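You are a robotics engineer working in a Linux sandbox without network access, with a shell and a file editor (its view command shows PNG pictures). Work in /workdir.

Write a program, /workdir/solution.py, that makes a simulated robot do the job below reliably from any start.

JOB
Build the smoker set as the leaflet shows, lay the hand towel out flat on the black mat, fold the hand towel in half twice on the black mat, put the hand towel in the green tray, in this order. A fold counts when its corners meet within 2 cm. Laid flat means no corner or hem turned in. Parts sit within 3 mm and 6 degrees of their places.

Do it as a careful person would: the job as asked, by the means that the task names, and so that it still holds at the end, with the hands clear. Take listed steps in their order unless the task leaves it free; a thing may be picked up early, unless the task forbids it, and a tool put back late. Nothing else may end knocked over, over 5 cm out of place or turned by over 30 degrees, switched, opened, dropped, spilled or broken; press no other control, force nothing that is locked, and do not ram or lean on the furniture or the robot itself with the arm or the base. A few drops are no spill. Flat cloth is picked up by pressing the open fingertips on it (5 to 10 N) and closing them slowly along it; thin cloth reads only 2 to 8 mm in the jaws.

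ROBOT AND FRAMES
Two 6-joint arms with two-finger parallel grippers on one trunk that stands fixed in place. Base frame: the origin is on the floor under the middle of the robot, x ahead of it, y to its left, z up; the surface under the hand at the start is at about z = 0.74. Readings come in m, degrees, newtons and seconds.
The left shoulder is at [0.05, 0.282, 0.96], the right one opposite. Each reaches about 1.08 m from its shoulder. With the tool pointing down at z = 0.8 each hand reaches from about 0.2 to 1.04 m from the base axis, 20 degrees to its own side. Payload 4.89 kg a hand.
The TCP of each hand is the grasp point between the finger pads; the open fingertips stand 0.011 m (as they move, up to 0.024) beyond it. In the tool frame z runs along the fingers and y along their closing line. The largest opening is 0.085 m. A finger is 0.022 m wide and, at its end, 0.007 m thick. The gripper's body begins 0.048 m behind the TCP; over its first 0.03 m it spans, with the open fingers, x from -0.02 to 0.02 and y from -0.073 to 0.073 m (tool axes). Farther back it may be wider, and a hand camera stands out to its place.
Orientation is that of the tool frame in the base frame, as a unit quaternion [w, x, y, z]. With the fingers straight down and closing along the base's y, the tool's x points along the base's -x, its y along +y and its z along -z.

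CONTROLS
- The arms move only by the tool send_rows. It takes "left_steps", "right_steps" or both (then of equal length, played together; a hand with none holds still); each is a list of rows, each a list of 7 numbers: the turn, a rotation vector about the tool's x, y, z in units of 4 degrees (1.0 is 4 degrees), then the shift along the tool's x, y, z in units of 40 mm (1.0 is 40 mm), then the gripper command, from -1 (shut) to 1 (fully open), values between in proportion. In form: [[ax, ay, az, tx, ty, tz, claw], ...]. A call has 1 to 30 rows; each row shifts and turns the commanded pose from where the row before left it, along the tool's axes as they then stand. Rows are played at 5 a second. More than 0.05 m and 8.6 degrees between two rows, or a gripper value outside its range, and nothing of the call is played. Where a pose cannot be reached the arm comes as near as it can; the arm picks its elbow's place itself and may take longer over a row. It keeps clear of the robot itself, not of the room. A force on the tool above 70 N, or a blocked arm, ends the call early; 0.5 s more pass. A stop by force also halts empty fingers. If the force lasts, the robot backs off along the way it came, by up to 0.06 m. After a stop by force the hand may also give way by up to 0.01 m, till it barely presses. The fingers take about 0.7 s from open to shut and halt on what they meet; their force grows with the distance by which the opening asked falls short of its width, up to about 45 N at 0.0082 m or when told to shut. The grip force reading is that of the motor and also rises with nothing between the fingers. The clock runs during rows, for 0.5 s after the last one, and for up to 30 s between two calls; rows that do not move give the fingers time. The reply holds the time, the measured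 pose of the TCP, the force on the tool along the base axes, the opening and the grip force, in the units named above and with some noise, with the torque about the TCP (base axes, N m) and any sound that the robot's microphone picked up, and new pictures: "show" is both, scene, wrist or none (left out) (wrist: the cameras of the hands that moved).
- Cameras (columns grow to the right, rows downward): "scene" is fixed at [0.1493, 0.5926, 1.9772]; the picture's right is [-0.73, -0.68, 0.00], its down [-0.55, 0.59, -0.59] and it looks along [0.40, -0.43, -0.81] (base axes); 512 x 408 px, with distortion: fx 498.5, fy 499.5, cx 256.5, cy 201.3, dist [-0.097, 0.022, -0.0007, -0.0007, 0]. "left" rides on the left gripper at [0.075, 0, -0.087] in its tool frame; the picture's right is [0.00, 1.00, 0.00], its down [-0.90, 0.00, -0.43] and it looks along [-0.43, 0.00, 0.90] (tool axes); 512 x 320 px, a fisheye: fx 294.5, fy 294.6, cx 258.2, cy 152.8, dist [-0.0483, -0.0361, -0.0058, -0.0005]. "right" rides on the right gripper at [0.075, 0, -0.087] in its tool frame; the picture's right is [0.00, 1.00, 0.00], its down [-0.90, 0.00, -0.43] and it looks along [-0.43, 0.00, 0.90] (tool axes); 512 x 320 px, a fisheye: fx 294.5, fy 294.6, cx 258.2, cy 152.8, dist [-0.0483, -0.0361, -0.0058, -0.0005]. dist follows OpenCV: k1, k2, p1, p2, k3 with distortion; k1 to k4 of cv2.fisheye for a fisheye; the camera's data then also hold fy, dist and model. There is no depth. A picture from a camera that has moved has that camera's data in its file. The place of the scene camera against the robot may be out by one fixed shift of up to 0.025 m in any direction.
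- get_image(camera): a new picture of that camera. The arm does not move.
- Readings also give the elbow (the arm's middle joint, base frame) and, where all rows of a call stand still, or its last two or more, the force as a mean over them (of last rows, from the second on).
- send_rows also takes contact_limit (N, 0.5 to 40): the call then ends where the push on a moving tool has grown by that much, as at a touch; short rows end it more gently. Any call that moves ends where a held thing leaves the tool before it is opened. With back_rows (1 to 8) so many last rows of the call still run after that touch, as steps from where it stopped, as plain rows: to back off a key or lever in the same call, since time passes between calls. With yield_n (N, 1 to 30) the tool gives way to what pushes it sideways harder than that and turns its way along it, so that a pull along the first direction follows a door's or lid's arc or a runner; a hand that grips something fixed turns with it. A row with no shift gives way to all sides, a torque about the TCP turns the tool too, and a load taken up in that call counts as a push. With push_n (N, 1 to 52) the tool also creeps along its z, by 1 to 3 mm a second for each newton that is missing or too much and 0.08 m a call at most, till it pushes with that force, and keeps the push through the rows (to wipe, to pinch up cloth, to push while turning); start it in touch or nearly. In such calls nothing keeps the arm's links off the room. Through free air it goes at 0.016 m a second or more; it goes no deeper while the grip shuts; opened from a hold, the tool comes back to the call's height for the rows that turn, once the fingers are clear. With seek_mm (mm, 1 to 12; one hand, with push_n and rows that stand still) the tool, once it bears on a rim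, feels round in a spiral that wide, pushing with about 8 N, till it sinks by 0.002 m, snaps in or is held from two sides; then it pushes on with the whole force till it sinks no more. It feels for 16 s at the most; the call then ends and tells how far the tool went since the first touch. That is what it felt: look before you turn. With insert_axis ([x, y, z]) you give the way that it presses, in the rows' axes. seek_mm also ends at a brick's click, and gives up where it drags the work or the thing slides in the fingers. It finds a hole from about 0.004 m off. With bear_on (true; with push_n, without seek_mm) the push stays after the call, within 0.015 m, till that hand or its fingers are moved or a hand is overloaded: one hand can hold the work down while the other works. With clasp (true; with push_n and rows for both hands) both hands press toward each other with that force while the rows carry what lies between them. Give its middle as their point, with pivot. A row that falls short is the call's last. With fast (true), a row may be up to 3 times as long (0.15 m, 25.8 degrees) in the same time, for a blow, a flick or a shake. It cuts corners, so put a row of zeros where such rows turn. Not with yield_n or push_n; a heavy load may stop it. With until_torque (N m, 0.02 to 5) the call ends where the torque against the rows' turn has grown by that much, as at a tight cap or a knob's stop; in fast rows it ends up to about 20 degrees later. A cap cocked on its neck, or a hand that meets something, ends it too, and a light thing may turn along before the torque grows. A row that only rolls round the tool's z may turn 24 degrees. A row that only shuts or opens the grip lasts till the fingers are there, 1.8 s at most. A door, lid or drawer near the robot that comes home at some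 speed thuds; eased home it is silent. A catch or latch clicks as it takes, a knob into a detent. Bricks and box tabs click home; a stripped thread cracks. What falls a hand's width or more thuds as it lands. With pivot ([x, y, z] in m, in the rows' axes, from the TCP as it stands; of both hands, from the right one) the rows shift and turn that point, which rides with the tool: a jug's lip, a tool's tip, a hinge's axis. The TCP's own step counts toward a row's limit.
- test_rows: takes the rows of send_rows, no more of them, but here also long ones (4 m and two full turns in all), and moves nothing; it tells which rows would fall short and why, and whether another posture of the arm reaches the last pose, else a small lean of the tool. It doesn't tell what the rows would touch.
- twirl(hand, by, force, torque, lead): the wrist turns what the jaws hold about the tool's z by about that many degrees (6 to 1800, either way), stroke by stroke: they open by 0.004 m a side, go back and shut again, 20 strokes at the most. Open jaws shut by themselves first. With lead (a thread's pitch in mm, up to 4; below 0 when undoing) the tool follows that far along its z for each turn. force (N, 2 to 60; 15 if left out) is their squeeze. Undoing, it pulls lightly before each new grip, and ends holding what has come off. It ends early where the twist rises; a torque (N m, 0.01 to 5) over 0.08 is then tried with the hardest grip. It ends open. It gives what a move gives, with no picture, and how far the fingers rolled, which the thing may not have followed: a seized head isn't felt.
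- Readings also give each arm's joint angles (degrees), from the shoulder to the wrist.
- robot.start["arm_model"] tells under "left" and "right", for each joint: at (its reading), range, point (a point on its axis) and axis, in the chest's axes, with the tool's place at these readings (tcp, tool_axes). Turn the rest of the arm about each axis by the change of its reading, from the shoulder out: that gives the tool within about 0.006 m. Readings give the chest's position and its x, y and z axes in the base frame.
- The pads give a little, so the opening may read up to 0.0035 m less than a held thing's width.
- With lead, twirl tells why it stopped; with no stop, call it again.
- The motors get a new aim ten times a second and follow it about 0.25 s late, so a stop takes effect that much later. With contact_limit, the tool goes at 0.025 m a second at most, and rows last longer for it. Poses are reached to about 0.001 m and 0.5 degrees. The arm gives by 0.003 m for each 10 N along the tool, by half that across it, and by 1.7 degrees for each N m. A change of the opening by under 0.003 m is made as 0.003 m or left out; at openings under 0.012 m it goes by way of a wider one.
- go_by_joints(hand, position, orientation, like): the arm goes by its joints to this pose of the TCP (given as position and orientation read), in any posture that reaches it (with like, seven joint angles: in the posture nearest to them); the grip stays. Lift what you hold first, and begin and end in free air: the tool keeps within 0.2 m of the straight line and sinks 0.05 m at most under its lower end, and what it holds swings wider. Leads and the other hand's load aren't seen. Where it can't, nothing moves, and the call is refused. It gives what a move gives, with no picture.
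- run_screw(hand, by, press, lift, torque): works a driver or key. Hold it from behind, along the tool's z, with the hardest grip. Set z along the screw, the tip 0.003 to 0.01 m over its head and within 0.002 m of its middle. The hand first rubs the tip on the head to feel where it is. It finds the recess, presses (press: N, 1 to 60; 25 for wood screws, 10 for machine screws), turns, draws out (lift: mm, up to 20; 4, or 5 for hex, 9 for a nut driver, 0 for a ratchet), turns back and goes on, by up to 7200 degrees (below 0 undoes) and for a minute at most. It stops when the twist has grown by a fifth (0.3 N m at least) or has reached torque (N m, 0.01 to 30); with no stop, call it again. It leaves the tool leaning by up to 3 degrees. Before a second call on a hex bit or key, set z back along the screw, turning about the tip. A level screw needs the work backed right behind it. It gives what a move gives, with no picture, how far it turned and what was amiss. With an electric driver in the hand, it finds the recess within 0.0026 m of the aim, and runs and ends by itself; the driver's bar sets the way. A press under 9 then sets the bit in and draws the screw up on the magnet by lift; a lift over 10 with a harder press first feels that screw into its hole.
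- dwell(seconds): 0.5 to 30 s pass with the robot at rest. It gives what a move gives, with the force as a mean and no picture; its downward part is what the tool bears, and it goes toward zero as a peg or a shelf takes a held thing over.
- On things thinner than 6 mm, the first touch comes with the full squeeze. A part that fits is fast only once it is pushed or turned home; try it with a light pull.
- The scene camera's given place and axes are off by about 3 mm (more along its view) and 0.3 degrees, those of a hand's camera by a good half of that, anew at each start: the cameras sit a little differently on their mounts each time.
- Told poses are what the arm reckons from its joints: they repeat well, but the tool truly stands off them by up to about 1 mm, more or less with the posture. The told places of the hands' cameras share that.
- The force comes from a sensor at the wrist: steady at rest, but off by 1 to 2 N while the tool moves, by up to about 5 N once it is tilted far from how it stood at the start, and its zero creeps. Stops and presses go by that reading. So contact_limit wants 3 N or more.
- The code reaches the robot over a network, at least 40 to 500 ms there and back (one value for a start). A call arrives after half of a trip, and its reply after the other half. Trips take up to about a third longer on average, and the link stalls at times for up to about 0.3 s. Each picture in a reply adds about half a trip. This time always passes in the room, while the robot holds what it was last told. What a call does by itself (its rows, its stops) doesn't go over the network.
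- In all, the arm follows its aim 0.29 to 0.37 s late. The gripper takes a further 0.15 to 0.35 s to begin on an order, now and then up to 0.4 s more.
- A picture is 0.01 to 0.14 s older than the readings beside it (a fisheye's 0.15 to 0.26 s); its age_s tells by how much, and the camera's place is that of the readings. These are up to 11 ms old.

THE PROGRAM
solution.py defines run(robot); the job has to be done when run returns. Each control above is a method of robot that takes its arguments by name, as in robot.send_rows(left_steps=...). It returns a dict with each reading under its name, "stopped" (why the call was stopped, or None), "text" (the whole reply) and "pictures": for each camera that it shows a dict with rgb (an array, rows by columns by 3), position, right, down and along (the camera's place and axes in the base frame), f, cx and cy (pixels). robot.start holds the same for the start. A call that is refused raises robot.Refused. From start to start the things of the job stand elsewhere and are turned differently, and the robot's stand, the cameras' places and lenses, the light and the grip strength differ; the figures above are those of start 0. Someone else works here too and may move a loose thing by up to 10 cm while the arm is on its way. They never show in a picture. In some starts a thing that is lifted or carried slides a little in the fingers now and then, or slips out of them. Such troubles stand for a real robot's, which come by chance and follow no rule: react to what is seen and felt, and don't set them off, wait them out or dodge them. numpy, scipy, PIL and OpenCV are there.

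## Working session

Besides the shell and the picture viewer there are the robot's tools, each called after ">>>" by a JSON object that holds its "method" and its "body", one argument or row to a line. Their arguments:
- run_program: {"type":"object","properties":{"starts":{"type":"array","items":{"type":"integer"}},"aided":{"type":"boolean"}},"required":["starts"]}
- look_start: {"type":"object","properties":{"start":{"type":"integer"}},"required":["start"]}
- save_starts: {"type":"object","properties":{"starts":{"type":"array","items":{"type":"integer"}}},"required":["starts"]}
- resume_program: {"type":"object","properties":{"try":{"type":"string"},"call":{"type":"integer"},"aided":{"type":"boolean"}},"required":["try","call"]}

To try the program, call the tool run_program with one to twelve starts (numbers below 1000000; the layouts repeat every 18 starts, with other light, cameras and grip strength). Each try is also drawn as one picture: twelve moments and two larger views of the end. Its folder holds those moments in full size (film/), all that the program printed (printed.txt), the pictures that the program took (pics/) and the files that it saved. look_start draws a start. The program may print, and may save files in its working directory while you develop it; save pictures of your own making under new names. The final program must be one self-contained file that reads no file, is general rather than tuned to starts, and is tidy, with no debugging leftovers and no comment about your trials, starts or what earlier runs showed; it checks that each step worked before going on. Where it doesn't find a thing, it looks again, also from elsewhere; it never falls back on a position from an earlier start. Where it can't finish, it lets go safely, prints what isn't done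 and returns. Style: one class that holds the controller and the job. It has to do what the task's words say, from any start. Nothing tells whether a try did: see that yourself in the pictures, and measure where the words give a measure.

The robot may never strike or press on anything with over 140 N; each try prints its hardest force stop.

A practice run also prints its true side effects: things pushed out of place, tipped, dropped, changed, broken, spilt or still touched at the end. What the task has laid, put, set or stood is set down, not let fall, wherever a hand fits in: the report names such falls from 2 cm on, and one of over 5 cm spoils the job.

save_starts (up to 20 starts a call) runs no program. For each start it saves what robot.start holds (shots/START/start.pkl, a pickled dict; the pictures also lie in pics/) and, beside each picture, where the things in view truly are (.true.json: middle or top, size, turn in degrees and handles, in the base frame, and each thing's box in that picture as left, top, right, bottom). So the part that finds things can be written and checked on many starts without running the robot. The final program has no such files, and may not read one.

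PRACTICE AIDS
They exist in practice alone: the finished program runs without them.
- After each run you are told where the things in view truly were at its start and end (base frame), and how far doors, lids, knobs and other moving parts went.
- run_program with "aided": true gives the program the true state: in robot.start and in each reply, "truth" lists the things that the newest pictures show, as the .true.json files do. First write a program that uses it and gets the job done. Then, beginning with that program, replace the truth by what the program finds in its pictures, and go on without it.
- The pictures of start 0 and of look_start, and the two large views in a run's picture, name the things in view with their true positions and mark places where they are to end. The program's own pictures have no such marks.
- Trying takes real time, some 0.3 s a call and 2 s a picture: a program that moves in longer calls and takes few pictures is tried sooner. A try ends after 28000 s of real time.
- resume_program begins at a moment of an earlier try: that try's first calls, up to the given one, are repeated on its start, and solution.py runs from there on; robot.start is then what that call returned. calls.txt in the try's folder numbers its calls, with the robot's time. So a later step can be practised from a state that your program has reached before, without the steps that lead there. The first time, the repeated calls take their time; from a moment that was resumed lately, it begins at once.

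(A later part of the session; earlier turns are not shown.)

>>> {"method": "run_program", "body": {
  "starts": [54,56,58,59,61,62,64,66,68,69,70,71],
  "aided": true
}}

```text
start 54: the program ran to its end; ended at 2135 s after 728 calls; force stops 0; side effects: none; picture: runs/013_start54/film.png
truly, at the start (base frame, m): slate serving board middle [0.844, -0.32, 0.747], turned -100.0 degrees; copper coaster middle [0.674, -0.216, 0.748], turned 95.0 degrees; small whisky glass middle [0.725, -0.334, 0.78], turned -87.0 degrees; grey chilling stone middle [0.605, -0.462, 0.752], turned -10.0 degrees; oak smoker top middle [0.637, -0.341, 0.759], turned -89.0 degrees; steel chip basket middle [0.73, -0.151, 0.751], turned -5.0 degrees; walnut smoker lid middle [0.593, -0.198, 0.757], turned 5.0 degrees; red oak chip tin middle [0.673, -0.575, 0.763], turned 80.0 degrees; blue almond dish middle [0.702, -0.472, 0.754], turned -74.0 degrees; hand towel middle [0.672, 0.35, 0.757], its own corners [[0.653, 0.395, 0.743], [0.581, 0.327, 0.745], [0.612, 0.242, 0.75], [0.725, 0.366, 0.769]], 41% lying open; black mat top [0.755, 0.045, 0.742], turned -90.0 degrees; tray top [0.905, 0.388, 0.744], turned -88.0 degrees
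truly, at the end (base frame, m): slate serving board middle [0.844, -0.32, 0.747], turned -100.0 degrees; copper coaster middle [0.844, -0.321, 0.756], turned 84.0 degrees; small whisky glass middle [0.844, -0.32, 0.792], turned -87.0 degrees; oak smoker top middle [0.845, -0.32, 0.843], turned -76.0 degrees; steel chip basket middle [0.766, -0.152, 0.751], turned 17.0 degrees; walnut smoker lid middle [0.593, -0.198, 0.757], turned 5.0 degrees; red oak chip tin middle [0.673, -0.575, 0.763], turned 80.0 degrees; blue almond dish middle [0.702, -0.472, 0.754], turned -74.0 degrees; hand towel middle [0.909, 0.395, 0.759], its own corners [[0.842, 0.463, 0.747], [0.843, 0.466, 0.753], [0.843, 0.468, 0.759], [0.838, 0.435, 0.767]], 26% lying open; black mat top [0.755, 0.045, 0.742], turned -90.0 degrees; tray top [0.905, 0.388, 0.744], turned -88.0 degrees; green tray middle [0.905, 0.388, 0.75], turned -88.0 degrees
truly, parts that move: pink gift box inner wall turns from 90 (shut) to 0 (open) degrees: -0 at the start, -0 to -0 on the way, -0 at the end; pink gift box wall top turns from 90 (shut) to 0 (open) degrees: -0 at the start, -0 to -0 on the way, -0 at the end; pink gift box right front ear turns from 90 (shut) to 0 (open) degrees: -0 at the start, -0 to -0 on the way, -0 at the end; pink gift box front wall turns from 90 (shut) to 0 (open) degrees: -0 at the start, -0 to -0 on the way, -0 at the end
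   ~~~~~~~~~~~~~~~^^^^^^
  File "/workdir/main.py", line 1050, in place_part
    raise RuntimeError(f"the {name} could not be set in its place")
RuntimeError: the basket could not be set in its place

start 56: the program ran to its end; ended at 1890 s after 703 calls; force stops 0; side effects: none; picture: runs/013_start56/film.png
truly, at the start (base frame, m): slate serving board middle [0.862, -0.326, 0.747], turned -88.0 degrees; copper coaster middle [0.746, -0.263, 0.748], turned -89.0 degrees; small whisky glass middle [0.717, -0.342, 0.78], turned -92.0 degrees; grey chilling stone middle [0.593, -0.289, 0.752], turned 101.0 degrees; oak smoker top middle [0.614, -0.399, 0.759], turned -170.0 degrees; steel chip basket middle [0.767, -0.196, 0.752], turned 42.0 degrees; walnut smoker lid middle [0.654, -0.226, 0.757], turned -107.0 degrees; red oak chip tin middle [0.627, -0.565, 0.763], turned -52.0 degrees; blue almond dish middle [0.737, -0.5, 0.754], turned -30.0 degrees; hand towel middle [0.677, 0.318, 0.758], its own corners [[0.659, 0.368, 0.743], [0.591, 0.289, 0.745], [0.609, 0.237, 0.757], [0.694, 0.359, 0.775]], 35% lying open; black mat top [0.755, -0.005, 0.742], turned -90.0 degrees; tray top [0.91, 0.304, 0.744], turned -88.0 degrees
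truly, at the end (base frame, m): slate serving board middle [0.862, -0.326, 0.747], turned -88.0 degrees; copper coaster middle [0.862, -0.326, 0.756], turned -7.0 degrees; small whisky glass middle [0.863, -0.326, 0.792], turned -91.0 degrees; oak smoker top middle [0.863, -0.326, 0.843], turned -159.0 degrees; walnut smoker lid middle [0.863, -0.326, 0.879], turned -115.0 degrees; red oak chip tin middle [0.865, -0.406, 0.771], turned -91.0 degrees; blue almond dish middle [0.86, -0.245, 0.762], turned -88.0 degrees; hand towel middle [0.732, 0.003, 0.757], its own corners [[0.702, -0.14, 0.761], [0.664, 0.081, 0.761], [0.658, 0.083, 0.754], [0.663, 0.08, 0.747]], 30% lying open; black mat top [0.755, -0.005, 0.742], turned -90.0 degrees; tray top [0.91, 0.304, 0.744], turned -88.0 degrees; leaflet middle [1.024, -0.08, 0.873], turned -90.0 degrees; green tray middle [0.91, 0.304, 0.75], turned -88.0 degrees
truly, parts that move: pink gift box inner wall turns from 90 (shut) to 0 (open) degrees: -0 at the start, -0 to -0 on the way, -0 at the end; pink gift box wall top turns from 90 (shut) to 0 (open) degrees: -0 at the start, -0 to -0 on the way, -0 at the end; pink gift box right front ear turns from 90 (shut) to 0 (open) degrees: -0 at the start, -0 to -0 on the way, -0 at the end; pink gift box front wall turns from 90 (shut) to 0 (open) degrees: -0 at the start, -0 to -0 on the way, -0 at the end; pink gift box left front ear turns from 90 (shut) to 0 (open) degrees: -0 at the start, -0 to -0 on the way, -0 at the end

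start 58: the program ran to its end; ended at 1828 s after 726 calls; force stops 0; side effects: none; picture: runs/013_start58/film.png
truly, at the start (base frame, m): slate serving board middle [0.785, -0.069, 0.749], turned -90.0 degrees; copper coaster middle [0.617, -0.142, 0.748], turned 33.0 degrees; small whisky glass middle [0.593, -0.475, 0.78], turned -13.0 degrees; grey chilling stone middle [0.691, -0.111, 0.752], turned 100.0 degrees; oak smoker top middle [0.589, -0.272, 0.759], turned 49.0 degrees; steel chip basket middle [0.538, -0.082, 0.751], turned -166.0 degrees; walnut smoker lid middle [0.81, -0.243, 0.757], turned -149.0 degrees; red oak chip tin middle [0.695, -0.406, 0.763], turned -150.0 degrees; blue almond dish middle [0.896, -0.296, 0.754], turned 30.0 degrees; hand towel middle [0.614, 0.477, 0.757], its own corners [[0.578, 0.515, 0.743], [0.543, 0.418, 0.746], [0.585, 0.372, 0.759], [0.614, 0.525, 0.771]], 36% lying open; black mat top [0.705, 0.145, 0.742], turned -90.0 degrees; tray top [0.864, 0.478, 0.744], turned -81.0 degrees
truly, at the end (base frame, m): slate serving board middle [0.788, -0.156, 0.747], turned -89.0 degrees; copper coaster middle [0.788, -0.156, 0.756], turned 44.0 degrees; small whisky glass middle [0.789, -0.155, 0.792], turned 28.0 degrees; oak smoker top middle [0.788, -0.155, 0.843], turned 70.0 degrees; walnut smoker lid middle [0.788, -0.153, 0.879], turned -179.0 degrees; red oak chip tin middle [0.789, -0.235, 0.771], turned -88.0 degrees; blue almond dish middle [0.788, -0.073, 0.762], turned -48.0 degrees; hand towel middle [0.863, 0.482, 0.76], its own corners [[0.787, 0.536, 0.751], [0.8, 0.545, 0.748], [0.788, 0.52, 0.763], [0.785, 0.538, 0.756]], 25% lying open; black mat top [0.705,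 0.145, 0.742], turned -90.0 degrees; tray top [0.864, 0.478, 0.744], turned -81.0 degrees; green tray middle [0.864, 0.478, 0.75], turned -81.0 degrees; pink gift box inner wall middle [0.69, -0.671, 0.741], turned to -0.0 degrees (shut 90.0, open 0.0); pink gift box right front ear middle [0.587, -0.731, 0.741], turned to -0.0 degrees (shut 90.0, open 0.0)
truly, parts that move: pink gift box inner wall turns from 90 (shut) to 0 (open) degrees: -0 at the start, -0 to -0 on the way, -0 at the end; pink gift box wall top turns from 90 (shut) to 0 (open) degrees: -0 at the start, -0 to -0 on the way, -0 at the end; pink gift box right front ear turns from 90 (shut) to 0 (open) degrees: -0 at the start, -0 to -0 on the way, -0 at the end; pink gift box front wall turns from 90 (shut) to 0 (open) degrees: -0 at the start, -0 to -0 on the way, -0 at the end; pink gift box left front ear turns from 90 (shut) to 0 (open) degrees: -0 at the start, -0 to -0 on the way, -0 at the end

start 59: the program ran to its end; ended at 1928 s after 732 calls; force stops 0; side effects: none; picture: runs/013_start59/film.png
truly, at the start (base frame, m): slate serving board middle [0.878, -0.271, 0.747], turned 176.0 degrees; copper coaster middle [0.653, -0.49, 0.748], turned -102.0 degrees; small whisky glass middle [0.667, -0.308, 0.78], turned -58.0 degrees; grey chilling stone middle [0.668, -0.154, 0.752], turned 57.0 degrees; oak smoker top middle [0.524, -0.256, 0.759], turned -106.0 degrees; steel chip basket middle [0.521, -0.162, 0.751], turned -16.0 degrees; walnut smoker lid middle [0.696, -0.221, 0.757], turned -175.0 degrees; red oak chip tin middle [0.562, -0.353, 0.763], turned 97.0 degrees; blue almond dish middle [0.535, -0.502, 0.754], turned -54.0 degrees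; hand towel middle [0.575, 0.369, 0.759], its own corners [[0.541, 0.411, 0.743], [0.504, 0.304, 0.745], [0.534, 0.269, 0.767], [0.71, 0.448, 0.743]], 41% lying open; black mat top [0.655, 0.095, 0.742], turned -90.0 degrees; tray top [0.857, 0.421, 0.744], turned -79.0 degrees; green tray middle [0.857, 0.421, 0.75], turned -79.0 degrees; leaflet middle [0.921, 0.023, 0.873], turned -90.0 degrees
truly, at the end (base frame, m): slate serving board middle [0.878, -0.271, 0.747], turned 176.0 degrees; copper coaster middle [0.878, -0.272, 0.756], turned -86.0 degrees; small whisky glass middle [0.879, -0.273, 0.792], turned -52.0 degrees; oak smoker top middle [0.878, -0.272, 0.843], turned -99.0 degrees; walnut smoker lid middle [0.879, -0.272, 0.879], turned -179.0 degrees; red oak chip tin middle [0.959, -0.278, 0.771], turned -4.0 degrees; blue almond dish middle [0.798, -0.267, 0.762], turned -19.0 degrees; hand towel middle [0.85, 0.421, 0.761], its own corners [[0.768, 0.467, 0.752], [0.778, 0.46, 0.747], [0.776, 0.451, 0.747], [0.765, 0.456, 0.764]], 24% lying open; black mat top [0.655, 0.095, 0.742], turned -90.0 degrees; tray top [0.857, 0.421, 0.744], turned -79.0 degrees; green tray middle [0.857, 0.421, 0.75], turned -79.0 degrees; leaflet middle [0.921, 0.023, 0.873], turned -90.0 degrees; pink gift box inner wall middle [0.64, -0.721, 0.741], turned to -0.0 degrees (shut 90.0, open 0.0)
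truly, parts that move: pink gift box inner wall turns from 90 (shut) to 0 (open) degrees: -0 at the start, -0 to -0 on the way, -0 at the end; pink gift box wall top turns from 90 (shut) to 0 (open) degrees: -0 at the start, -0 to -0 on the way, -0 at the end; pink gift box front wall turns from 90 (shut) to 0 (open) degrees: -0 at the start, -0 to -0 on the way, -0 at the end; pink gift box right front ear turns from 90 (shut) to 0 (open) degrees: -0 at the start, -0 to -0 on the way, -0 at the end; pink gift box left front ear turns from 90 (shut) to 0 (open) degrees: -0 at the start, -0 to -0 on the way, -0 at the end

start 61: the program ran to its end; ended at 1836 s after 646 calls; force stops 0; side effects: none; picture: runs/013_start61/film.png
truly, at the start (base frame, m): slate serving board middle [0.712, -0.285, 0.747], turned -90.0 degrees; copper coaster middle [0.479, -0.243, 0.748], turned 157.0 degrees; small whisky glass middle [0.579, -0.366, 0.78], turned 156.0 degrees; grey chilling stone middle [0.434, -0.368, 0.752], turned 95.0 degrees; oak smoker top middle [0.566, -0.494, 0.759], turned 24.0 degrees; steel chip basket middle [0.624, -0.19, 0.751], turned 3.0 degrees; walnut smoker lid middle [0.527, -0.165, 0.757], turned 2.0 degrees; red oak chip tin middle [0.501, -0.321, 0.763], turned 0.0 degrees; blue almond dish middle [0.814, -0.392, 0.754], turned -18.0 degrees; hand towel middle [0.516, 0.329, 0.76], its own corners [[0.492, 0.374, 0.743], [0.446, 0.267, 0.746], [0.474, 0.233, 0.772], [0.505, 0.372, 0.772]], 30% lying open; black mat top [0.605, 0.045, 0.742], turned -90.0 degrees; tray top [0.752, 0.368, 0.744], turned -90.0 degrees; green tray middle [0.752, 0.368, 0.75], turned -90.0 degrees; leaflet middle [0.874, -0.03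, 0.873], turned -90.0 degrees
truly, at the end (base frame, m): slate serving board middle [0.712, -0.285, 0.747], turned -90.0 degrees; copper coaster middle [0.711, -0.285, 0.756], turned 97.0 degrees; small whisky glass middle [0.713, -0.285, 0.792], turned 166.0 degrees; oak smoker top middle [0.712, -0.285, 0.843], turned 45.0 degrees; walnut smoker lid middle [0.711, -0.285, 0.879], turned -9.0 degrees; red oak chip tin middle [0.712, -0.365, 0.771], turned -90.0 degrees; blue almond dish middle [0.712, -0.203, 0.762], turned -98.0 degrees; hand towel middle [0.752, 0.372, 0.759], its own corners [[0.687, 0.446, 0.752], [0.692, 0.44, 0.747], [0.683, 0.423, 0.763], [0.693, 0.437, 0.76]], 25% lying open; black mat top [0.605, 0.045, 0.742], turned -90.0 degrees; tray top [0.752, 0.368, 0.744], turned -90.0 degrees; green tray middle [0.752, 0.368, 0.75], turned -90.0 degrees
truly, parts that move: pink gift box inner wall turns from 90 (shut) to 0 (open) degrees: -0 at the start, -0 to -0 on the way, -0 at the end; pink gift box wall top turns from 90 (shut) to 0 (open) degrees: -0 at the start, -0 to -0 on the way, -0 at the end; pink gift box front wall turns from 90 (shut) to 0 (open) degrees: -0 at the start, -0 to -0 on the way, -0 at the end; pink gift box right front ear turns from 90 (shut) to 0 (open) degrees: -0 at the start, -0 to -0 on the way, -0 at the end

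start 62: the program ran to its end; ended at 1849 s after 647 calls; force stops 0; side effects: none; picture: runs/013_start62/film.png
truly, at the start (base frame, m): slate serving board middle [0.704, -0.176, 0.749], turned 96.0 degrees; copper coaster middle [0.573, -0.208, 0.748], turned 89.0 degrees; small whisky glass middle [0.478, -0.148, 0.78], turned 54.0 degrees; grey chilling stone middle [0.637, -0.403, 0.752], turned 1.0 degrees; oak smoker top middle [0.474, -0.269, 0.759], turned -80.0 degrees; steel chip basket middle [0.598, -0.322, 0.751], turned 105.0 degrees; walnut smoker lid middle [0.74, -0.378, 0.757], turned -24.0 degrees; red oak chip tin middle [0.561, -0.407, 0.763], turned -37.0 degrees; blue almond dish middle [0.446, -0.413, 0.754], turned 43.0 degrees; hand towel middle [0.529, 0.44, 0.758], its own corners [[0.492, 0.495, 0.743], [0.465, 0.381, 0.746], [0.482, 0.342, 0.749], [0.544, 0.464, 0.762]], 38% lying open; black mat top [0.605, 0.095, 0.742], turned -90.0 degrees; tray top [0.786, 0.426, 0.744], turned -89.0 degrees; green tray middle [0.786, 0.426, 0.75], turned -89.0 degrees; leaflet middle [0.874, 0.02, 0.873], turned -90.0 degrees
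truly, at the end (base frame, m): slate serving board middle [0.709, -0.211, 0.747], turned 97.0 degrees; copper coaster middle [0.709, -0.209, 0.756], turned 86.0 degrees; small whisky glass middle [0.709, -0.208, 0.792], turned 41.0 degrees; oak smoker top middle [0.709, -0.209, 0.843], turned -71.0 degrees; walnut smoker lid middle [0.709, -0.208, 0.879], turned -6.0 degrees; red oak chip tin middle [0.718, -0.29, 0.771], turned -85.0 degrees; blue almond dish middle [0.698, -0.128, 0.762], turned -10.0 degrees; hand towel middle [0.541, 0.082, 0.751], its own corners [[0.526, -0.04, 0.787], [0.469, -0.056, 0.745], [0.489, 0.22, 0.745], [0.544, 0.221, 0.771]], 46% lying open; black mat top [0.605, 0.095, 0.742], turned -90.0 degrees; tray top [0.785, 0.426, 0.744], turned -89.0 degrees; leaflet middle [0.874, 0.02, 0.873], turned -90.0 degrees
truly, parts that move: pink gift box inner wall turns from 90 (shut) to 0 (open) degrees: -0 at the start, -0 to -0 on the way, -0 at the end; pink gift box wall top turns from 90 (shut) to 0 (open) degrees: -0 at the start, -0 to -0 on the way, -0 at the end; pink gift box front wall turns from 90 (shut) to 0 (open) degrees: -0 at the start, -0 to -0 on the way, -0 at the end; pink gift box left front ear turns from 90 (shut) to 0 (open) degrees: -0 at the start, -0 to -0 on the way, -0 at the end; pink gift box right front ear turns from 90 (shut) to 0 (open) degrees: -0 at the start, -0 to -0 on the way, -0 at the end

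start 64: the program ran to its end; ended at 1745 s after 651 calls; force stops 0; side effects: none; picture: runs/013_start64/film.png
truly, at the start (base frame, m): slate serving board middle [0.765, -0.371, 0.747], turned -9.0 degrees; copper coaster middle [0.716, -0.515, 0.748], turned 155.0 degrees; small whisky glass middle [0.59, -0.609, 0.78], turned 153.0 degrees; grey chilling stone middle [0.476, -0.317, 0.752], turned 0.0 degrees; oak smoker top middle [0.484, -0.387, 0.759], turned -10.0 degrees; steel chip basket middle [0.721, -0.22, 0.751], turned 45.0 degrees; walnut smoker lid middle [0.501, -0.48, 0.757], turned 171.0 degrees; red oak chip tin middle [0.59, -0.246, 0.763], turned -22.0 degrees; blue almond dish middle [0.582, -0.471, 0.754], turned 29.0 degrees; hand towel middle [0.525, 0.324, 0.757], its own corners [[0.517, 0.373, 0.743], [0.431, 0.309, 0.746], [0.433, 0.258, 0.75], [0.575, 0.325, 0.768]], 39% lying open; black mat top [0.605, -0.005, 0.742], turned -90.0 degrees; tray top [0.764, 0.328, 0.744], turned -96.0 degrees; green tray middle [0.764, 0.328, 0.75], turned -96.0 degrees; leaflet middle [0.874, -0.08, 0.873], turned -90.0 degrees
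truly, at the end (base frame, m): slate serving board middle [0.765, -0.371, 0.747], turned -9.0 degrees; copper coaster middle [0.763, -0.371, 0.756], turned 166.0 degrees; small whisky glass middle [0.764, -0.371, 0.792], turned 176.0 degrees; oak smoker top middle [0.765, -0.372, 0.843], turned -9.0 degrees; walnut smoker lid middle [0.765, -0.371, 0.879], turned -166.0 degrees; red oak chip tin middle [0.845, -0.382, 0.771], turned -11.0 degrees; blue almond dish middle [0.683, -0.358, 0.762], turned 40.0 degrees; hand towel middle [0.765, 0.333, 0.761], its own corners [[0.716, 0.408, 0.747], [0.753, 0.398, 0.747], [0.709, 0.405, 0.758], [0.719, 0.418, 0.751]], 25% lying open; black mat top [0.605, -0.005, 0.742], turned -90.0 degrees; tray top [0.764, 0.329, 0.744], turned -96.0 degrees; green tray middle [0.764, 0.329, 0.75], turned -96.0 degrees
truly, parts that move: pink gift box inner wall turns from 90 (shut) to 0 (open) degrees: -0 at the start, -0 to -0 on the way, -0 at the end; pink gift box wall top turns from 90 (shut) to 0 (open) degrees: -0 at the start, -0 to -0 on the way, -0 at the end; pink gift box left front ear turns from 90 (shut) to 0 (open) degrees: -0 at the start, -0 to -0 on the way, -0 at the end; pink gift box front wall turns from 90 (shut) to 0 (open) degrees: -0 at the start, -0 to -0 on the way, -0 at the end; pink gift box right front ear turns from 90 (shut) to 0 (open) degrees: -0 at the start, -0 to -0 on the way, -0 at the end

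start 66: the program ran to its end; ended at 1879 s after 717 calls; force stops 0; side effects: none; picture: runs/013_start66/film.png
truly, at the start (base frame, m): slate serving board middle [0.884, -0.352, 0.747], turned -159.0 degrees; copper coaster middle [0.628, -0.497, 0.748], turned -176.0 degrees; small whisky glass middle [0.69, -0.285, 0.78], turned -88.0 degrees; grey chilling stone middle [0.664, -0.197, 0.752], turned -123.0 degrees; oak smoker top middle [0.552, -0.388, 0.759], turned 113.0 degrees; steel chip basket middle [0.576, -0.203, 0.751], turned 143.0 degrees; walnut smoker lid middle [0.565, -0.289, 0.757], turned -20.0 degrees; red oak chip tin middle [0.504, -0.503, 0.763], turned 85.0 degrees; blue almond dish middle [0.753, -0.5, 0.754], turned -118.0 degrees; hand towel middle [0.592, 0.36, 0.757], its own corners [[0.569, 0.405, 0.743], [0.505, 0.326, 0.746], [0.531, 0.271, 0.76], [0.604, 0.407, 0.764]], 36% lying open; black mat top [0.655, 0.045, 0.742], turned -90.0 degrees; tray top [0.841, 0.362, 0.744], turned -107.0 degrees; green tray middle [0.841, 0.362, 0.75], turned -107.0 degrees; leaflet middle [0.924, -0.03, 0.873], turned -90.0 degrees
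truly, at the end (base frame, m): slate serving board middle [0.884, -0.352, 0.747], turned -159.0 degrees; copper coaster middle [0.883, -0.352, 0.756], turned -164.0 degrees; small whisky glass middle [0.884, -0.353, 0.792], turned -97.0 degrees; oak smoker top middle [0.884, -0.353, 0.843], turned 114.0 degrees; walnut smoker lid middle [0.884, -0.352, 0.879], turned -30.0 degrees; red oak chip tin middle [0.807, -0.381, 0.771], turned -162.0 degrees; hand towel middle [0.833, 0.365, 0.762], its own corners [[0.785, 0.43, 0.768], [0.784, 0.441, 0.756], [0.781, 0.437, 0.747], [0.823, 0.45, 0.748]], 24% lying open; black mat top [0.655, 0.045, 0.742], turned -90.0 degrees; tray top [0.841, 0.362, 0.744], turned -107.0 degrees; leaflet middle [0.92, -0.023, 0.873], turned -90.0 degrees; green tray middle [0.841, 0.362, 0.75], turned -107.0 degrees
truly, parts that move: pink gift box inner wall turns from 90 (shut) to 0 (open) degrees: -0 at the start, -0 to -0 on the way, -0 at the end; pink gift box wall top turns from 90 (shut) to 0 (open) degrees: -0 at the start, -0 to -0 on the way, -0 at the end; pink gift box front wall turns from 90 (shut) to 0 (open) degrees: -0 at the start, -0 to -0 on the way, -0 at the end; pink gift box right front ear turns from 90 (shut) to 0 (open) degrees: -0 at the start, -0 to -0 on the way, -0 at the end; pink gift box left front ear turns from 90 (shut) to 0 (open) degrees: -0 at the start, -0 to -0 on the way, -0 at the end

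start 68: the program ran to its end; ended at 1742 s after 647 calls; force stops 0; side effects: none; picture: runs/013_start68/film.png
truly, at the start (base frame, m): slate serving board middle [0.881, -0.382, 0.747], turned -90.0 degrees; copper coaster middle [0.778, -0.332, 0.748], turned 63.0 degrees; small whisky glass middle [0.7, -0.552, 0.78], turned 53.0 degrees; grey chilling stone middle [0.799, -0.247, 0.753], turned -73.0 degrees; oak smoker top middle [0.736, -0.438, 0.759], turned 116.0 degrees; steel chip basket middle [0.977, -0.433, 0.751], turned 72.0 degrees; walnut smoker lid middle [0.803, -0.567, 0.757], turned -22.0 degrees; red oak chip tin middle [0.638, -0.364, 0.763], turned -102.0 degrees; blue almond dish middle [0.679, -0.278, 0.754], turned -69.0 degrees; hand towel middle [0.72, 0.244, 0.758], its own corners [[0.715, 0.298, 0.743], [0.631, 0.235, 0.745], [0.635, 0.164, 0.753], [0.748, 0.276, 0.783]], 37% lying open; black mat top [0.805, -0.055, 0.742], turned -90.0 degrees; tray top [0.976, 0.28, 0.744], turned -83.0 degrees
truly, at the end (base frame, m): slate serving board middle [0.881, -0.382, 0.747], turned -90.0 degrees; copper coaster middle [0.881, -0.383, 0.756], turned 33.0 degrees; small whisky glass middle [0.881, -0.382, 0.792], turned 64.0 degrees; oak smoker top middle [0.881, -0.383, 0.843], turned 116.0 degrees; walnut smoker lid middle [0.88, -0.382, 0.879], turned -12.0 degrees; red oak chip tin middle [0.881, -0.463, 0.771], turned -88.0 degrees; blue almond dish middle [0.881, -0.3, 0.762], turned -149.0 degrees; hand towel middle [0.977, 0.285, 0.76], its own corners [[0.903, 0.335, 0.747], [0.931, 0.348, 0.747], [0.899, 0.329, 0.757], [0.896, 0.342, 0.752]], 25% lying open; black mat top [0.805, -0.055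, 0.742], turned -90.0 degrees; tray top [0.976, 0.281, 0.744], turned -83.0 degrees; green tray middle [0.976, 0.281, 0.75], turned -83.0 degrees
truly, parts that move: pink gift box inner wall turns from 90 (shut) to 0 (open) degrees: -0 at the start, -0 to -0 on the way, -0 at the end; pink gift box wall top turns from 90 (shut) to 0 (open) degrees: -0 at the start, -0 to -0 on the way, -0 at the end; pink gift box front wall turns from 90 (shut) to 0 (open) degrees: -0 at the start, -0 to -0 on the way, -0 at the end; pink gift box right front ear turns from 90 (shut) to 0 (open) degrees: -0 at the start, -0 to -0 on the way, -0 at the end; pink gift box left front ear turns from 90 (shut) to 0 (open) degrees: -0 at the start, -0 to -0 on the way, -0 at the end

start 69: the program ran to its end; ended at 1867 s after 688 calls; force stops 0; side effects: none; picture: runs/013_start69/film.png
truly, at the start (base frame, m): slate serving board middle [0.795, -0.292, 0.747], turned -92.0 degrees; copper coaster middle [0.658, -0.265, 0.748], turned -91.0 degrees; small whisky glass middle [0.697, -0.359, 0.78], turned -95.0 degrees; grey chilling stone middle [0.542, -0.167, 0.752], turned 12.0 degrees; oak smoker top middle [0.597, -0.361, 0.759], turned 136.0 degrees; steel chip basket middle [0.647, -0.187, 0.751], turned -152.0 degrees; walnut smoker lid middle [0.563, -0.242, 0.757], turned 51.0 degrees; red oak chip tin middle [0.573, -0.472, 0.763], turned 51.0 degrees; blue almond dish middle [0.713, -0.497, 0.754], turned 43.0 degrees; hand towel middle [0.624, 0.294, 0.757], its own corners [[0.605, 0.339, 0.743], [0.533, 0.271, 0.745], [0.564, 0.188, 0.751], [0.682, 0.302, 0.77]], 40% lying open; black mat top [0.705, 0.045, 0.742], turned -90.0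 degrees; tray top [0.904, 0.358, 0.744], turned -96.0 degrees; leaflet middle [0.971, -0.058, 0.873], turned -90.0 degrees
truly, at the end (base frame, m): slate serving board middle [0.795, -0.292, 0.747], turned -92.0 degrees; copper coaster middle [0.796, -0.291, 0.756], turned -62.0 degrees; small whisky glass middle [0.795, -0.292, 0.792], turned -86.0 degrees; oak smoker top middle [0.794, -0.292, 0.843], turned 169.0 degrees; steel chip basket middle [0.722, -0.188, 0.755], turned -56.0 degrees; walnut smoker lid middle [0.563, -0.242, 0.757], turned 51.0 degrees; red oak chip tin middle [0.573, -0.472, 0.763], turned 51.0 degrees; blue almond dish middle [0.713, -0.497, 0.754], turned 43.0 degrees; hand towel middle [0.906, 0.36, 0.762], its own corners [[0.843, 0.432, 0.758], [0.857, 0.44, 0.747], [0.845, 0.415, 0.75], [0.854, 0.418, 0.747]], 25% lying open; black mat top [0.705, 0.045, 0.742], turned -90.0 degrees; tray top [0.904, 0.358, 0.744], turned -96.0 degrees; green tray middle [0.904, 0.358, 0.75], turned -96.0 degrees; stemmed coupe glass middle [1.32, 0.4, 0.809], turned -90.0 degrees
truly, parts that move: pink gift box inner wall turns from 90 (shut) to 0 (open) degrees: -0 at the start, -0 to -0 on the way, -0 at the end; pink gift box wall top turns from 90 (shut) to 0 (open) degrees: -0 at the start, -0 to -0 on the way, -0 at the end
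   ~~~~~~~~~~~~~~~^^^^^^
  File "/workdir/main.py", line 1050, in place_part
    raise RuntimeError(f"the {name} could not be set in its place")
RuntimeError: the basket could not be set in its place

start 70: the program ran to its end; ended at 2087 s after 670 calls; force stops 0; side effects: none; picture: runs/013_start70/film.png
truly, at the start (base frame, m): slate serving board middle [0.77, 0.005, 0.747], turned 57.0 degrees; copper coaster middle [0.533, 0.16, 0.748], turned -117.0 degrees; small whisky glass middle [0.58, 0.053, 0.78], turned -103.0 degrees; grey chilling stone middle [0.444, 0.217, 0.752], turned 55.0 degrees; oak smoker top middle [0.471, 0.025, 0.759], turned -79.0 degrees; steel chip basket middle [0.589, 0.239, 0.751], turned -37.0 degrees; walnut smoker lid middle [0.425, 0.141, 0.757], turned -121.0 degrees; red oak chip tin middle [0.526, -0.136, 0.763], turned -174.0 degrees; blue almond dish middle [0.602, -0.045, 0.754], turned 64.0 degrees; hand towel middle [0.523, 0.826, 0.757], its own corners [[0.487, 0.865, 0.743], [0.453, 0.765, 0.745], [0.491, 0.723, 0.763], [0.521, 0.874, 0.767]], 35% lying open; black mat top [0.605, 0.445, 0.742], turned -90.0 degrees; tray top [0.787, 0.773, 0.744], turned -105.0 degrees
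truly, at the end (base frame, m): slate serving board middle [0.77, 0.005, 0.747], turned 57.0 degrees; copper coaster middle [0.771, 0.005, 0.756], turned -160.0 degrees; small whisky glass middle [0.771, 0.005, 0.792], turned -113.0 degrees; oak smoker top middle [0.77, 0.005, 0.843], turned -92.0 degrees; walnut smoker lid middle [0.77, 0.004, 0.879], turned -154.0 degrees; red oak chip tin middle [0.725, -0.063, 0.771], turned -125.0 degrees; blue almond dish middle [0.816, 0.074, 0.762], turned -24.0 degrees; hand towel middle [0.783, 0.779, 0.76], its own corners [[0.748, 0.857, 0.747], [0.742, 0.858, 0.752], [0.736, 0.869, 0.757], [0.727, 0.851, 0.763]], 26% lying open; black mat top [0.605, 0.445, 0.742], turned -90.0 degrees; tray top [0.787, 0.773, 0.744], turned -105.0 degrees; green tray middle [0.787, 0.773, 0.75], turned -105.0 degrees; pink gift box right front ear middle [0.487, -0.431, 0.741], turned to -0.0 degrees (shut 90.0, open 0.0); pink gift box front wall middle [0.59, -0.43, 0.741], turned to -0.0 degrees (shut 90.0, open 0.0); pink gift box wall top middle [0.59, -0.4, 0.741], turned to -0.0 degrees (shut 90.0, open 0.0); pink gift box inner wall middle [0.59, -0.371, 0.741], turned to -0.0 degrees (shut 90.0, open 0.0); pink gift box right side middle [0.487, -0.538, 0.741], turned to -0.0 degrees (shut 90.0, open 0.0)
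truly, parts that move: pink gift box inner wall turns from 90 (shut) to 0 (open) degrees: -0 at the start, -0 to -0 on the way, -0 at the end; pink gift box wall top turns from 90 (shut) to 0 (open) degrees: -0 at the start, -0 to -0 on the way, -0 at the end; pink gift box left front ear turns from 90 (shut) to 0 (open) degrees: -0 at the start, -0 to -0 on the way, -0 at the end; pink gift box right front ear turns from 90 (shut) to 0 (open) degrees: -0 at the start, -0 to -0 on the way, -0 at the end; pink gift box front wall turns from 90 (shut) to 0 (open) degrees: -0 at the start, -0 to -0 on the way, -0 at the end; pink gift box left side turns from 90 (shut) to 0 (open) degrees: -0 at the start, -0 to -0 on the way, -0 at the end; pink gift box back wall turns from 90 (shut) to 0 (open) degrees: -0 at the start, -0 to -0 on the way, -0 at the end; pink gift box right side turns from 90 (shut) to 0 (open) degrees: -0 at the start, -0 to -0 on the way, -0 at the end

start 71: the program ran to its end; ended at 2024 s after 836 calls; force stops 0; side effects: none; picture: runs/013_start71/film.png
truly, at the start (base frame, m): slate serving board middle [0.865, -0.29, 0.747], turned -90.0 degrees; copper coaster middle [0.726, -0.259, 0.748], turned -129.0 degrees; small whisky glass middle [0.714, -0.155, 0.781], turned 4.0 degrees; grey chilling stone middle [0.783, -0.37, 0.752], turned 7.0 degrees; oak smoker top middle [0.642, -0.547, 0.759], turned -94.0 degrees; steel chip basket middle [0.605, -0.199, 0.751], turned 120.0 degrees; walnut smoker lid middle [0.624, -0.318, 0.757], turned 158.0 degrees; red oak chip tin middle [0.573, -0.453, 0.763], turned 104.0 degrees; blue almond dish middle [0.673, -0.39, 0.754], turned -5.0 degrees; hand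 towel middle [0.677, 0.328, 0.759], its own corners [[0.643, 0.384, 0.743], [0.618, 0.267, 0.747], [0.636, 0.226, 0.749], [0.682, 0.338, 0.781]], 36% lying open; black mat top [0.755, 0.045, 0.742], turned -90.0 degrees; tray top [0.972, 0.338, 0.744], turned -92.0 degrees; green tray middle [0.972, 0.338, 0.75], turned -92.0 degrees
truly, at the end (base frame, m): slate serving board middle [0.865, -0.29, 0.747], turned -90.0 degrees; copper coaster middle [0.867, -0.288, 0.756], turned -125.0 degrees; small whisky glass middle [0.866, -0.289, 0.792], turned -6.0 degrees; oak smoker top middle [0.865, -0.29, 0.843], turned -64.0 degrees; walnut smoker lid middle [0.865, -0.289, 0.879], turned 168.0 degrees; red oak chip tin middle [0.866, -0.37, 0.771], turned -91.0 degrees; blue almond dish middle [0.865, -0.209, 0.762], turned -84.0 degrees; hand towel middle [0.977, 0.343, 0.759], its own corners [[0.924, 0.419, 0.747], [0.917, 0.416, 0.754], [0.909, 0.414, 0.758], [0.91, 0.395, 0.767]], 25% lying open; black mat top [0.755, 0.045, 0.742], turned -90.0 degrees; tray top [0.971, 0.338, 0.744], turned -92.0 degrees; green tray middle [0.971, 0.338, 0.75], turned -92.0 degrees; leaflet middle [1.024, -0.03, 0.873], turned -90.0 degrees; stemmed coupe glass middle [1.37, 0.4, 0.809], turned -90.0 degrees; small shaker tin middle [1.37, 0.275, 0.785], turned -90.0 degrees
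truly, parts that move: pink gift box inner wall turns from 90 (shut) to 0 (open) degrees: -0 at the start, -0 to -0 on the way, -0 at the end; pink gift box wall top turns from 90 (shut) to 0 (open) degrees: -0 at the start, -0 to -0 on the way, -0 at the end; pink gift box right front ear turns from 90 (shut) to 0 (open) degrees: -0 at the start, -0 to -0 on the way, -0 at the end; pink gift box front wall turns from 90 (shut) to 0 (open) degrees: -0 at the start, -0 to -0 on the way, -0 at the end
```

```bash
cd /workdir; cp -r src src_v5; for s in 54; do awk '/SITS top/{f=1} /Traceback/{f=0} f' runs/013_start$s/log.txt | grep -v ' pic right' | cut -c1-210 | head -90; done
```

```text
SITS top [0.3, -0.82, 0.0] 0.0
PLAN basket [(10, 0.0), (1, 0.0)]
 #141 t 370.4 30  r [0.7107, -0.1679, 0.8407] F[0.8, -0.1, 0.3] g0.0833   rt6
 #142 t 371.8 2  r [0.7107, -0.168, 0.8408] F[0.9, 0.0, 0.4] g0.0833   rt2
 #144 t 378.9 27  r [0.7513, -0.1325, 0.8384] F[0.4, -0.7, -0.1] g0.0833   rt5
MEASURE basket pic [59, 60] True [0.7303, -0.1515, 0.74, 0.0] moved [-1.0, -1.3, 0.0] 0.55 TRUE ([0.73, -0.151], 0.74, -5.0, 0)
PLAN basket [(10, 0.0), (1, 0.0)]
 #146 t 382.2 8  r [0.7304, -0.1512, 0.7945] F[0.7, -0.1, -0.7] g0.0503   rt2
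MEASURE basket pic [61] True [0.7306, -0.1512, 0.74, 0.0] moved [0.3, 0.3, 0.0] 0.45 TRUE ([0.73, -0.151], 0.74, -5.0, 0)
 #148 t 384.6 4 {'contact_limit': 5} r [0.7297, -0.1521, 0.7772] F[0.6, -0.4, -0.8] g0.0503   rt2
 #149 t 387.9 8  r [0.7312, -0.152, 0.7784] F[0.1, -0.6, -0.4] g0.0318   rt3
 #150 t 390.9 24  r [0.7778, -0.221, 0.845] F[0.1, -0.2, -0.3] g0.0129 stopped in row 11 (right hand): the held thing left the tool; the commanded pose is now th  rt4
 #151 t 394.2 7  r [0.7778, -0.221, 0.8451] F[0.1, -0.2, -0.5] g0.0451   rt3
 #152 t 395.8 3  r [0.7775, -0.2209, 0.8658] F[0.5, -0.1, -0.5] g0.0451   rt1
 #153 t 399.5 13  r [0.8489, -0.3288, 0.8882] F[0.6, 0.5, 0.2] g0.0847   rt3
MEASURE board pic [62] True [0.8445, -0.3202, 0.74, 80.7375] moved [0.5, 0.0, 0.0] 0.58 TRUE ([0.844, -0.32], 0.74, -100.0, 0)
 #155 t 404.2 15  r [0.854, -0.3168, 0.8875] F[0.5, -0.1, -0.7] g0.0847   rt4
MEASURE board pic [63] True [0.8442, -0.3204, 0.74, 80.2875] moved [-0.3, -0.1, 0.0] 0.57 TRUE ([0.844, -0.32], 0.74, -100.0, 0)
 #157 t 409.0 15  r [0.842, -0.311, 0.889] F[0.2, -0.5, -0.5] g0.0847   rt4
MEASURE board pic [64] True [0.8441, -0.3205, 0.74, 80.2125] moved [-0.1, -0.1, 0.0] 0.56 TRUE ([0.844, -0.32], 0.74, -100.0, 0)
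CAL True [-0.29, -1.0, 0.63] [0.8443, -0.3205, 0.74, 80.2375]
 #159 t 416.7 30  r [0.8405, -0.3464, 0.9491] F[0.4, -0.1, -0.5] g0.0847   rt6
 #161 t 423.8 27  r [0.8489, -0.2941, 0.9483] F[1.0, -0.6, -0.5] g0.0847   rt5
MEASURE basket pic [65, 66] False [0.8443, -0.3205, 0.85, -99.7625] moved [0.0, 0.0, 0.0] 0.14 TRUE ([0.766, -0.152], 0.74, 17.0, 180)
 #163 t 428.4 15  r [0.6365, -0.2257, 0.9991] F[0.3, -0.4, -0.7] g0.0847   rt3
 #165 t 432.1 10  r [0.637, -0.457, 0.9995] F[0.4, 0.4, 0.0] g0.0847   rt3
 #167 t 435.7 10  r [0.8369, -0.4552, 0.9986] F[0.8, 0.3, -0.3] g0.0847   rt3
 #169 t 439.3 10  r [0.8365, -0.226, 0.9981] F[0.2, -0.6, -0.5] g0.0847   rt3
 #171 t 443.0 10  r [0.7372, -0.0159, 0.9985] F[0.6, -0.3, -0.2] g0.0847   rt3
FOUND [67, 68, 69, 70, 71] {'basket': None, 'lid': [0.591, -0.198, 0.74, 0.0], 'tin': [0.673, -0.576, 0.74, 0.0], 'dish': [0.702, -0.473, 0.74, 0.0]}
 #173 t 447.7 10  r [0.707, -0.2263, 0.997] F[0.0, 0.5, -0.3] g0.0847   rt4
 #175 t 451.4 10  r [0.7066, -0.4562, 0.9985] F[0.0, 0.4, -0.3] g0.0847   rt3
 #177 t 455.1 10  r [0.9071, -0.4548, 0.9984] F[0.7, -0.3, -0.7] g0.0847   rt3
 #179 t 458.7 10  r [0.8992, -0.2279, 0.9961] F[0.7, -0.7, 0.0] g0.0847   rt3
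 #181 t 462.3 10  r [0.8076, -0.0162, 0.9983] F[1.1, -0.5, -0.4] g0.0847   rt3
FOUND [72, 73, 74, 75, 76] {'basket': None, 'lid': [0.591, -0.199, 0.74, 0.0], 'tin': [0.674, -0.576, 0.74, 0.0], 'dish': [0.702, -0.474, 0.74, 0.0]}
```

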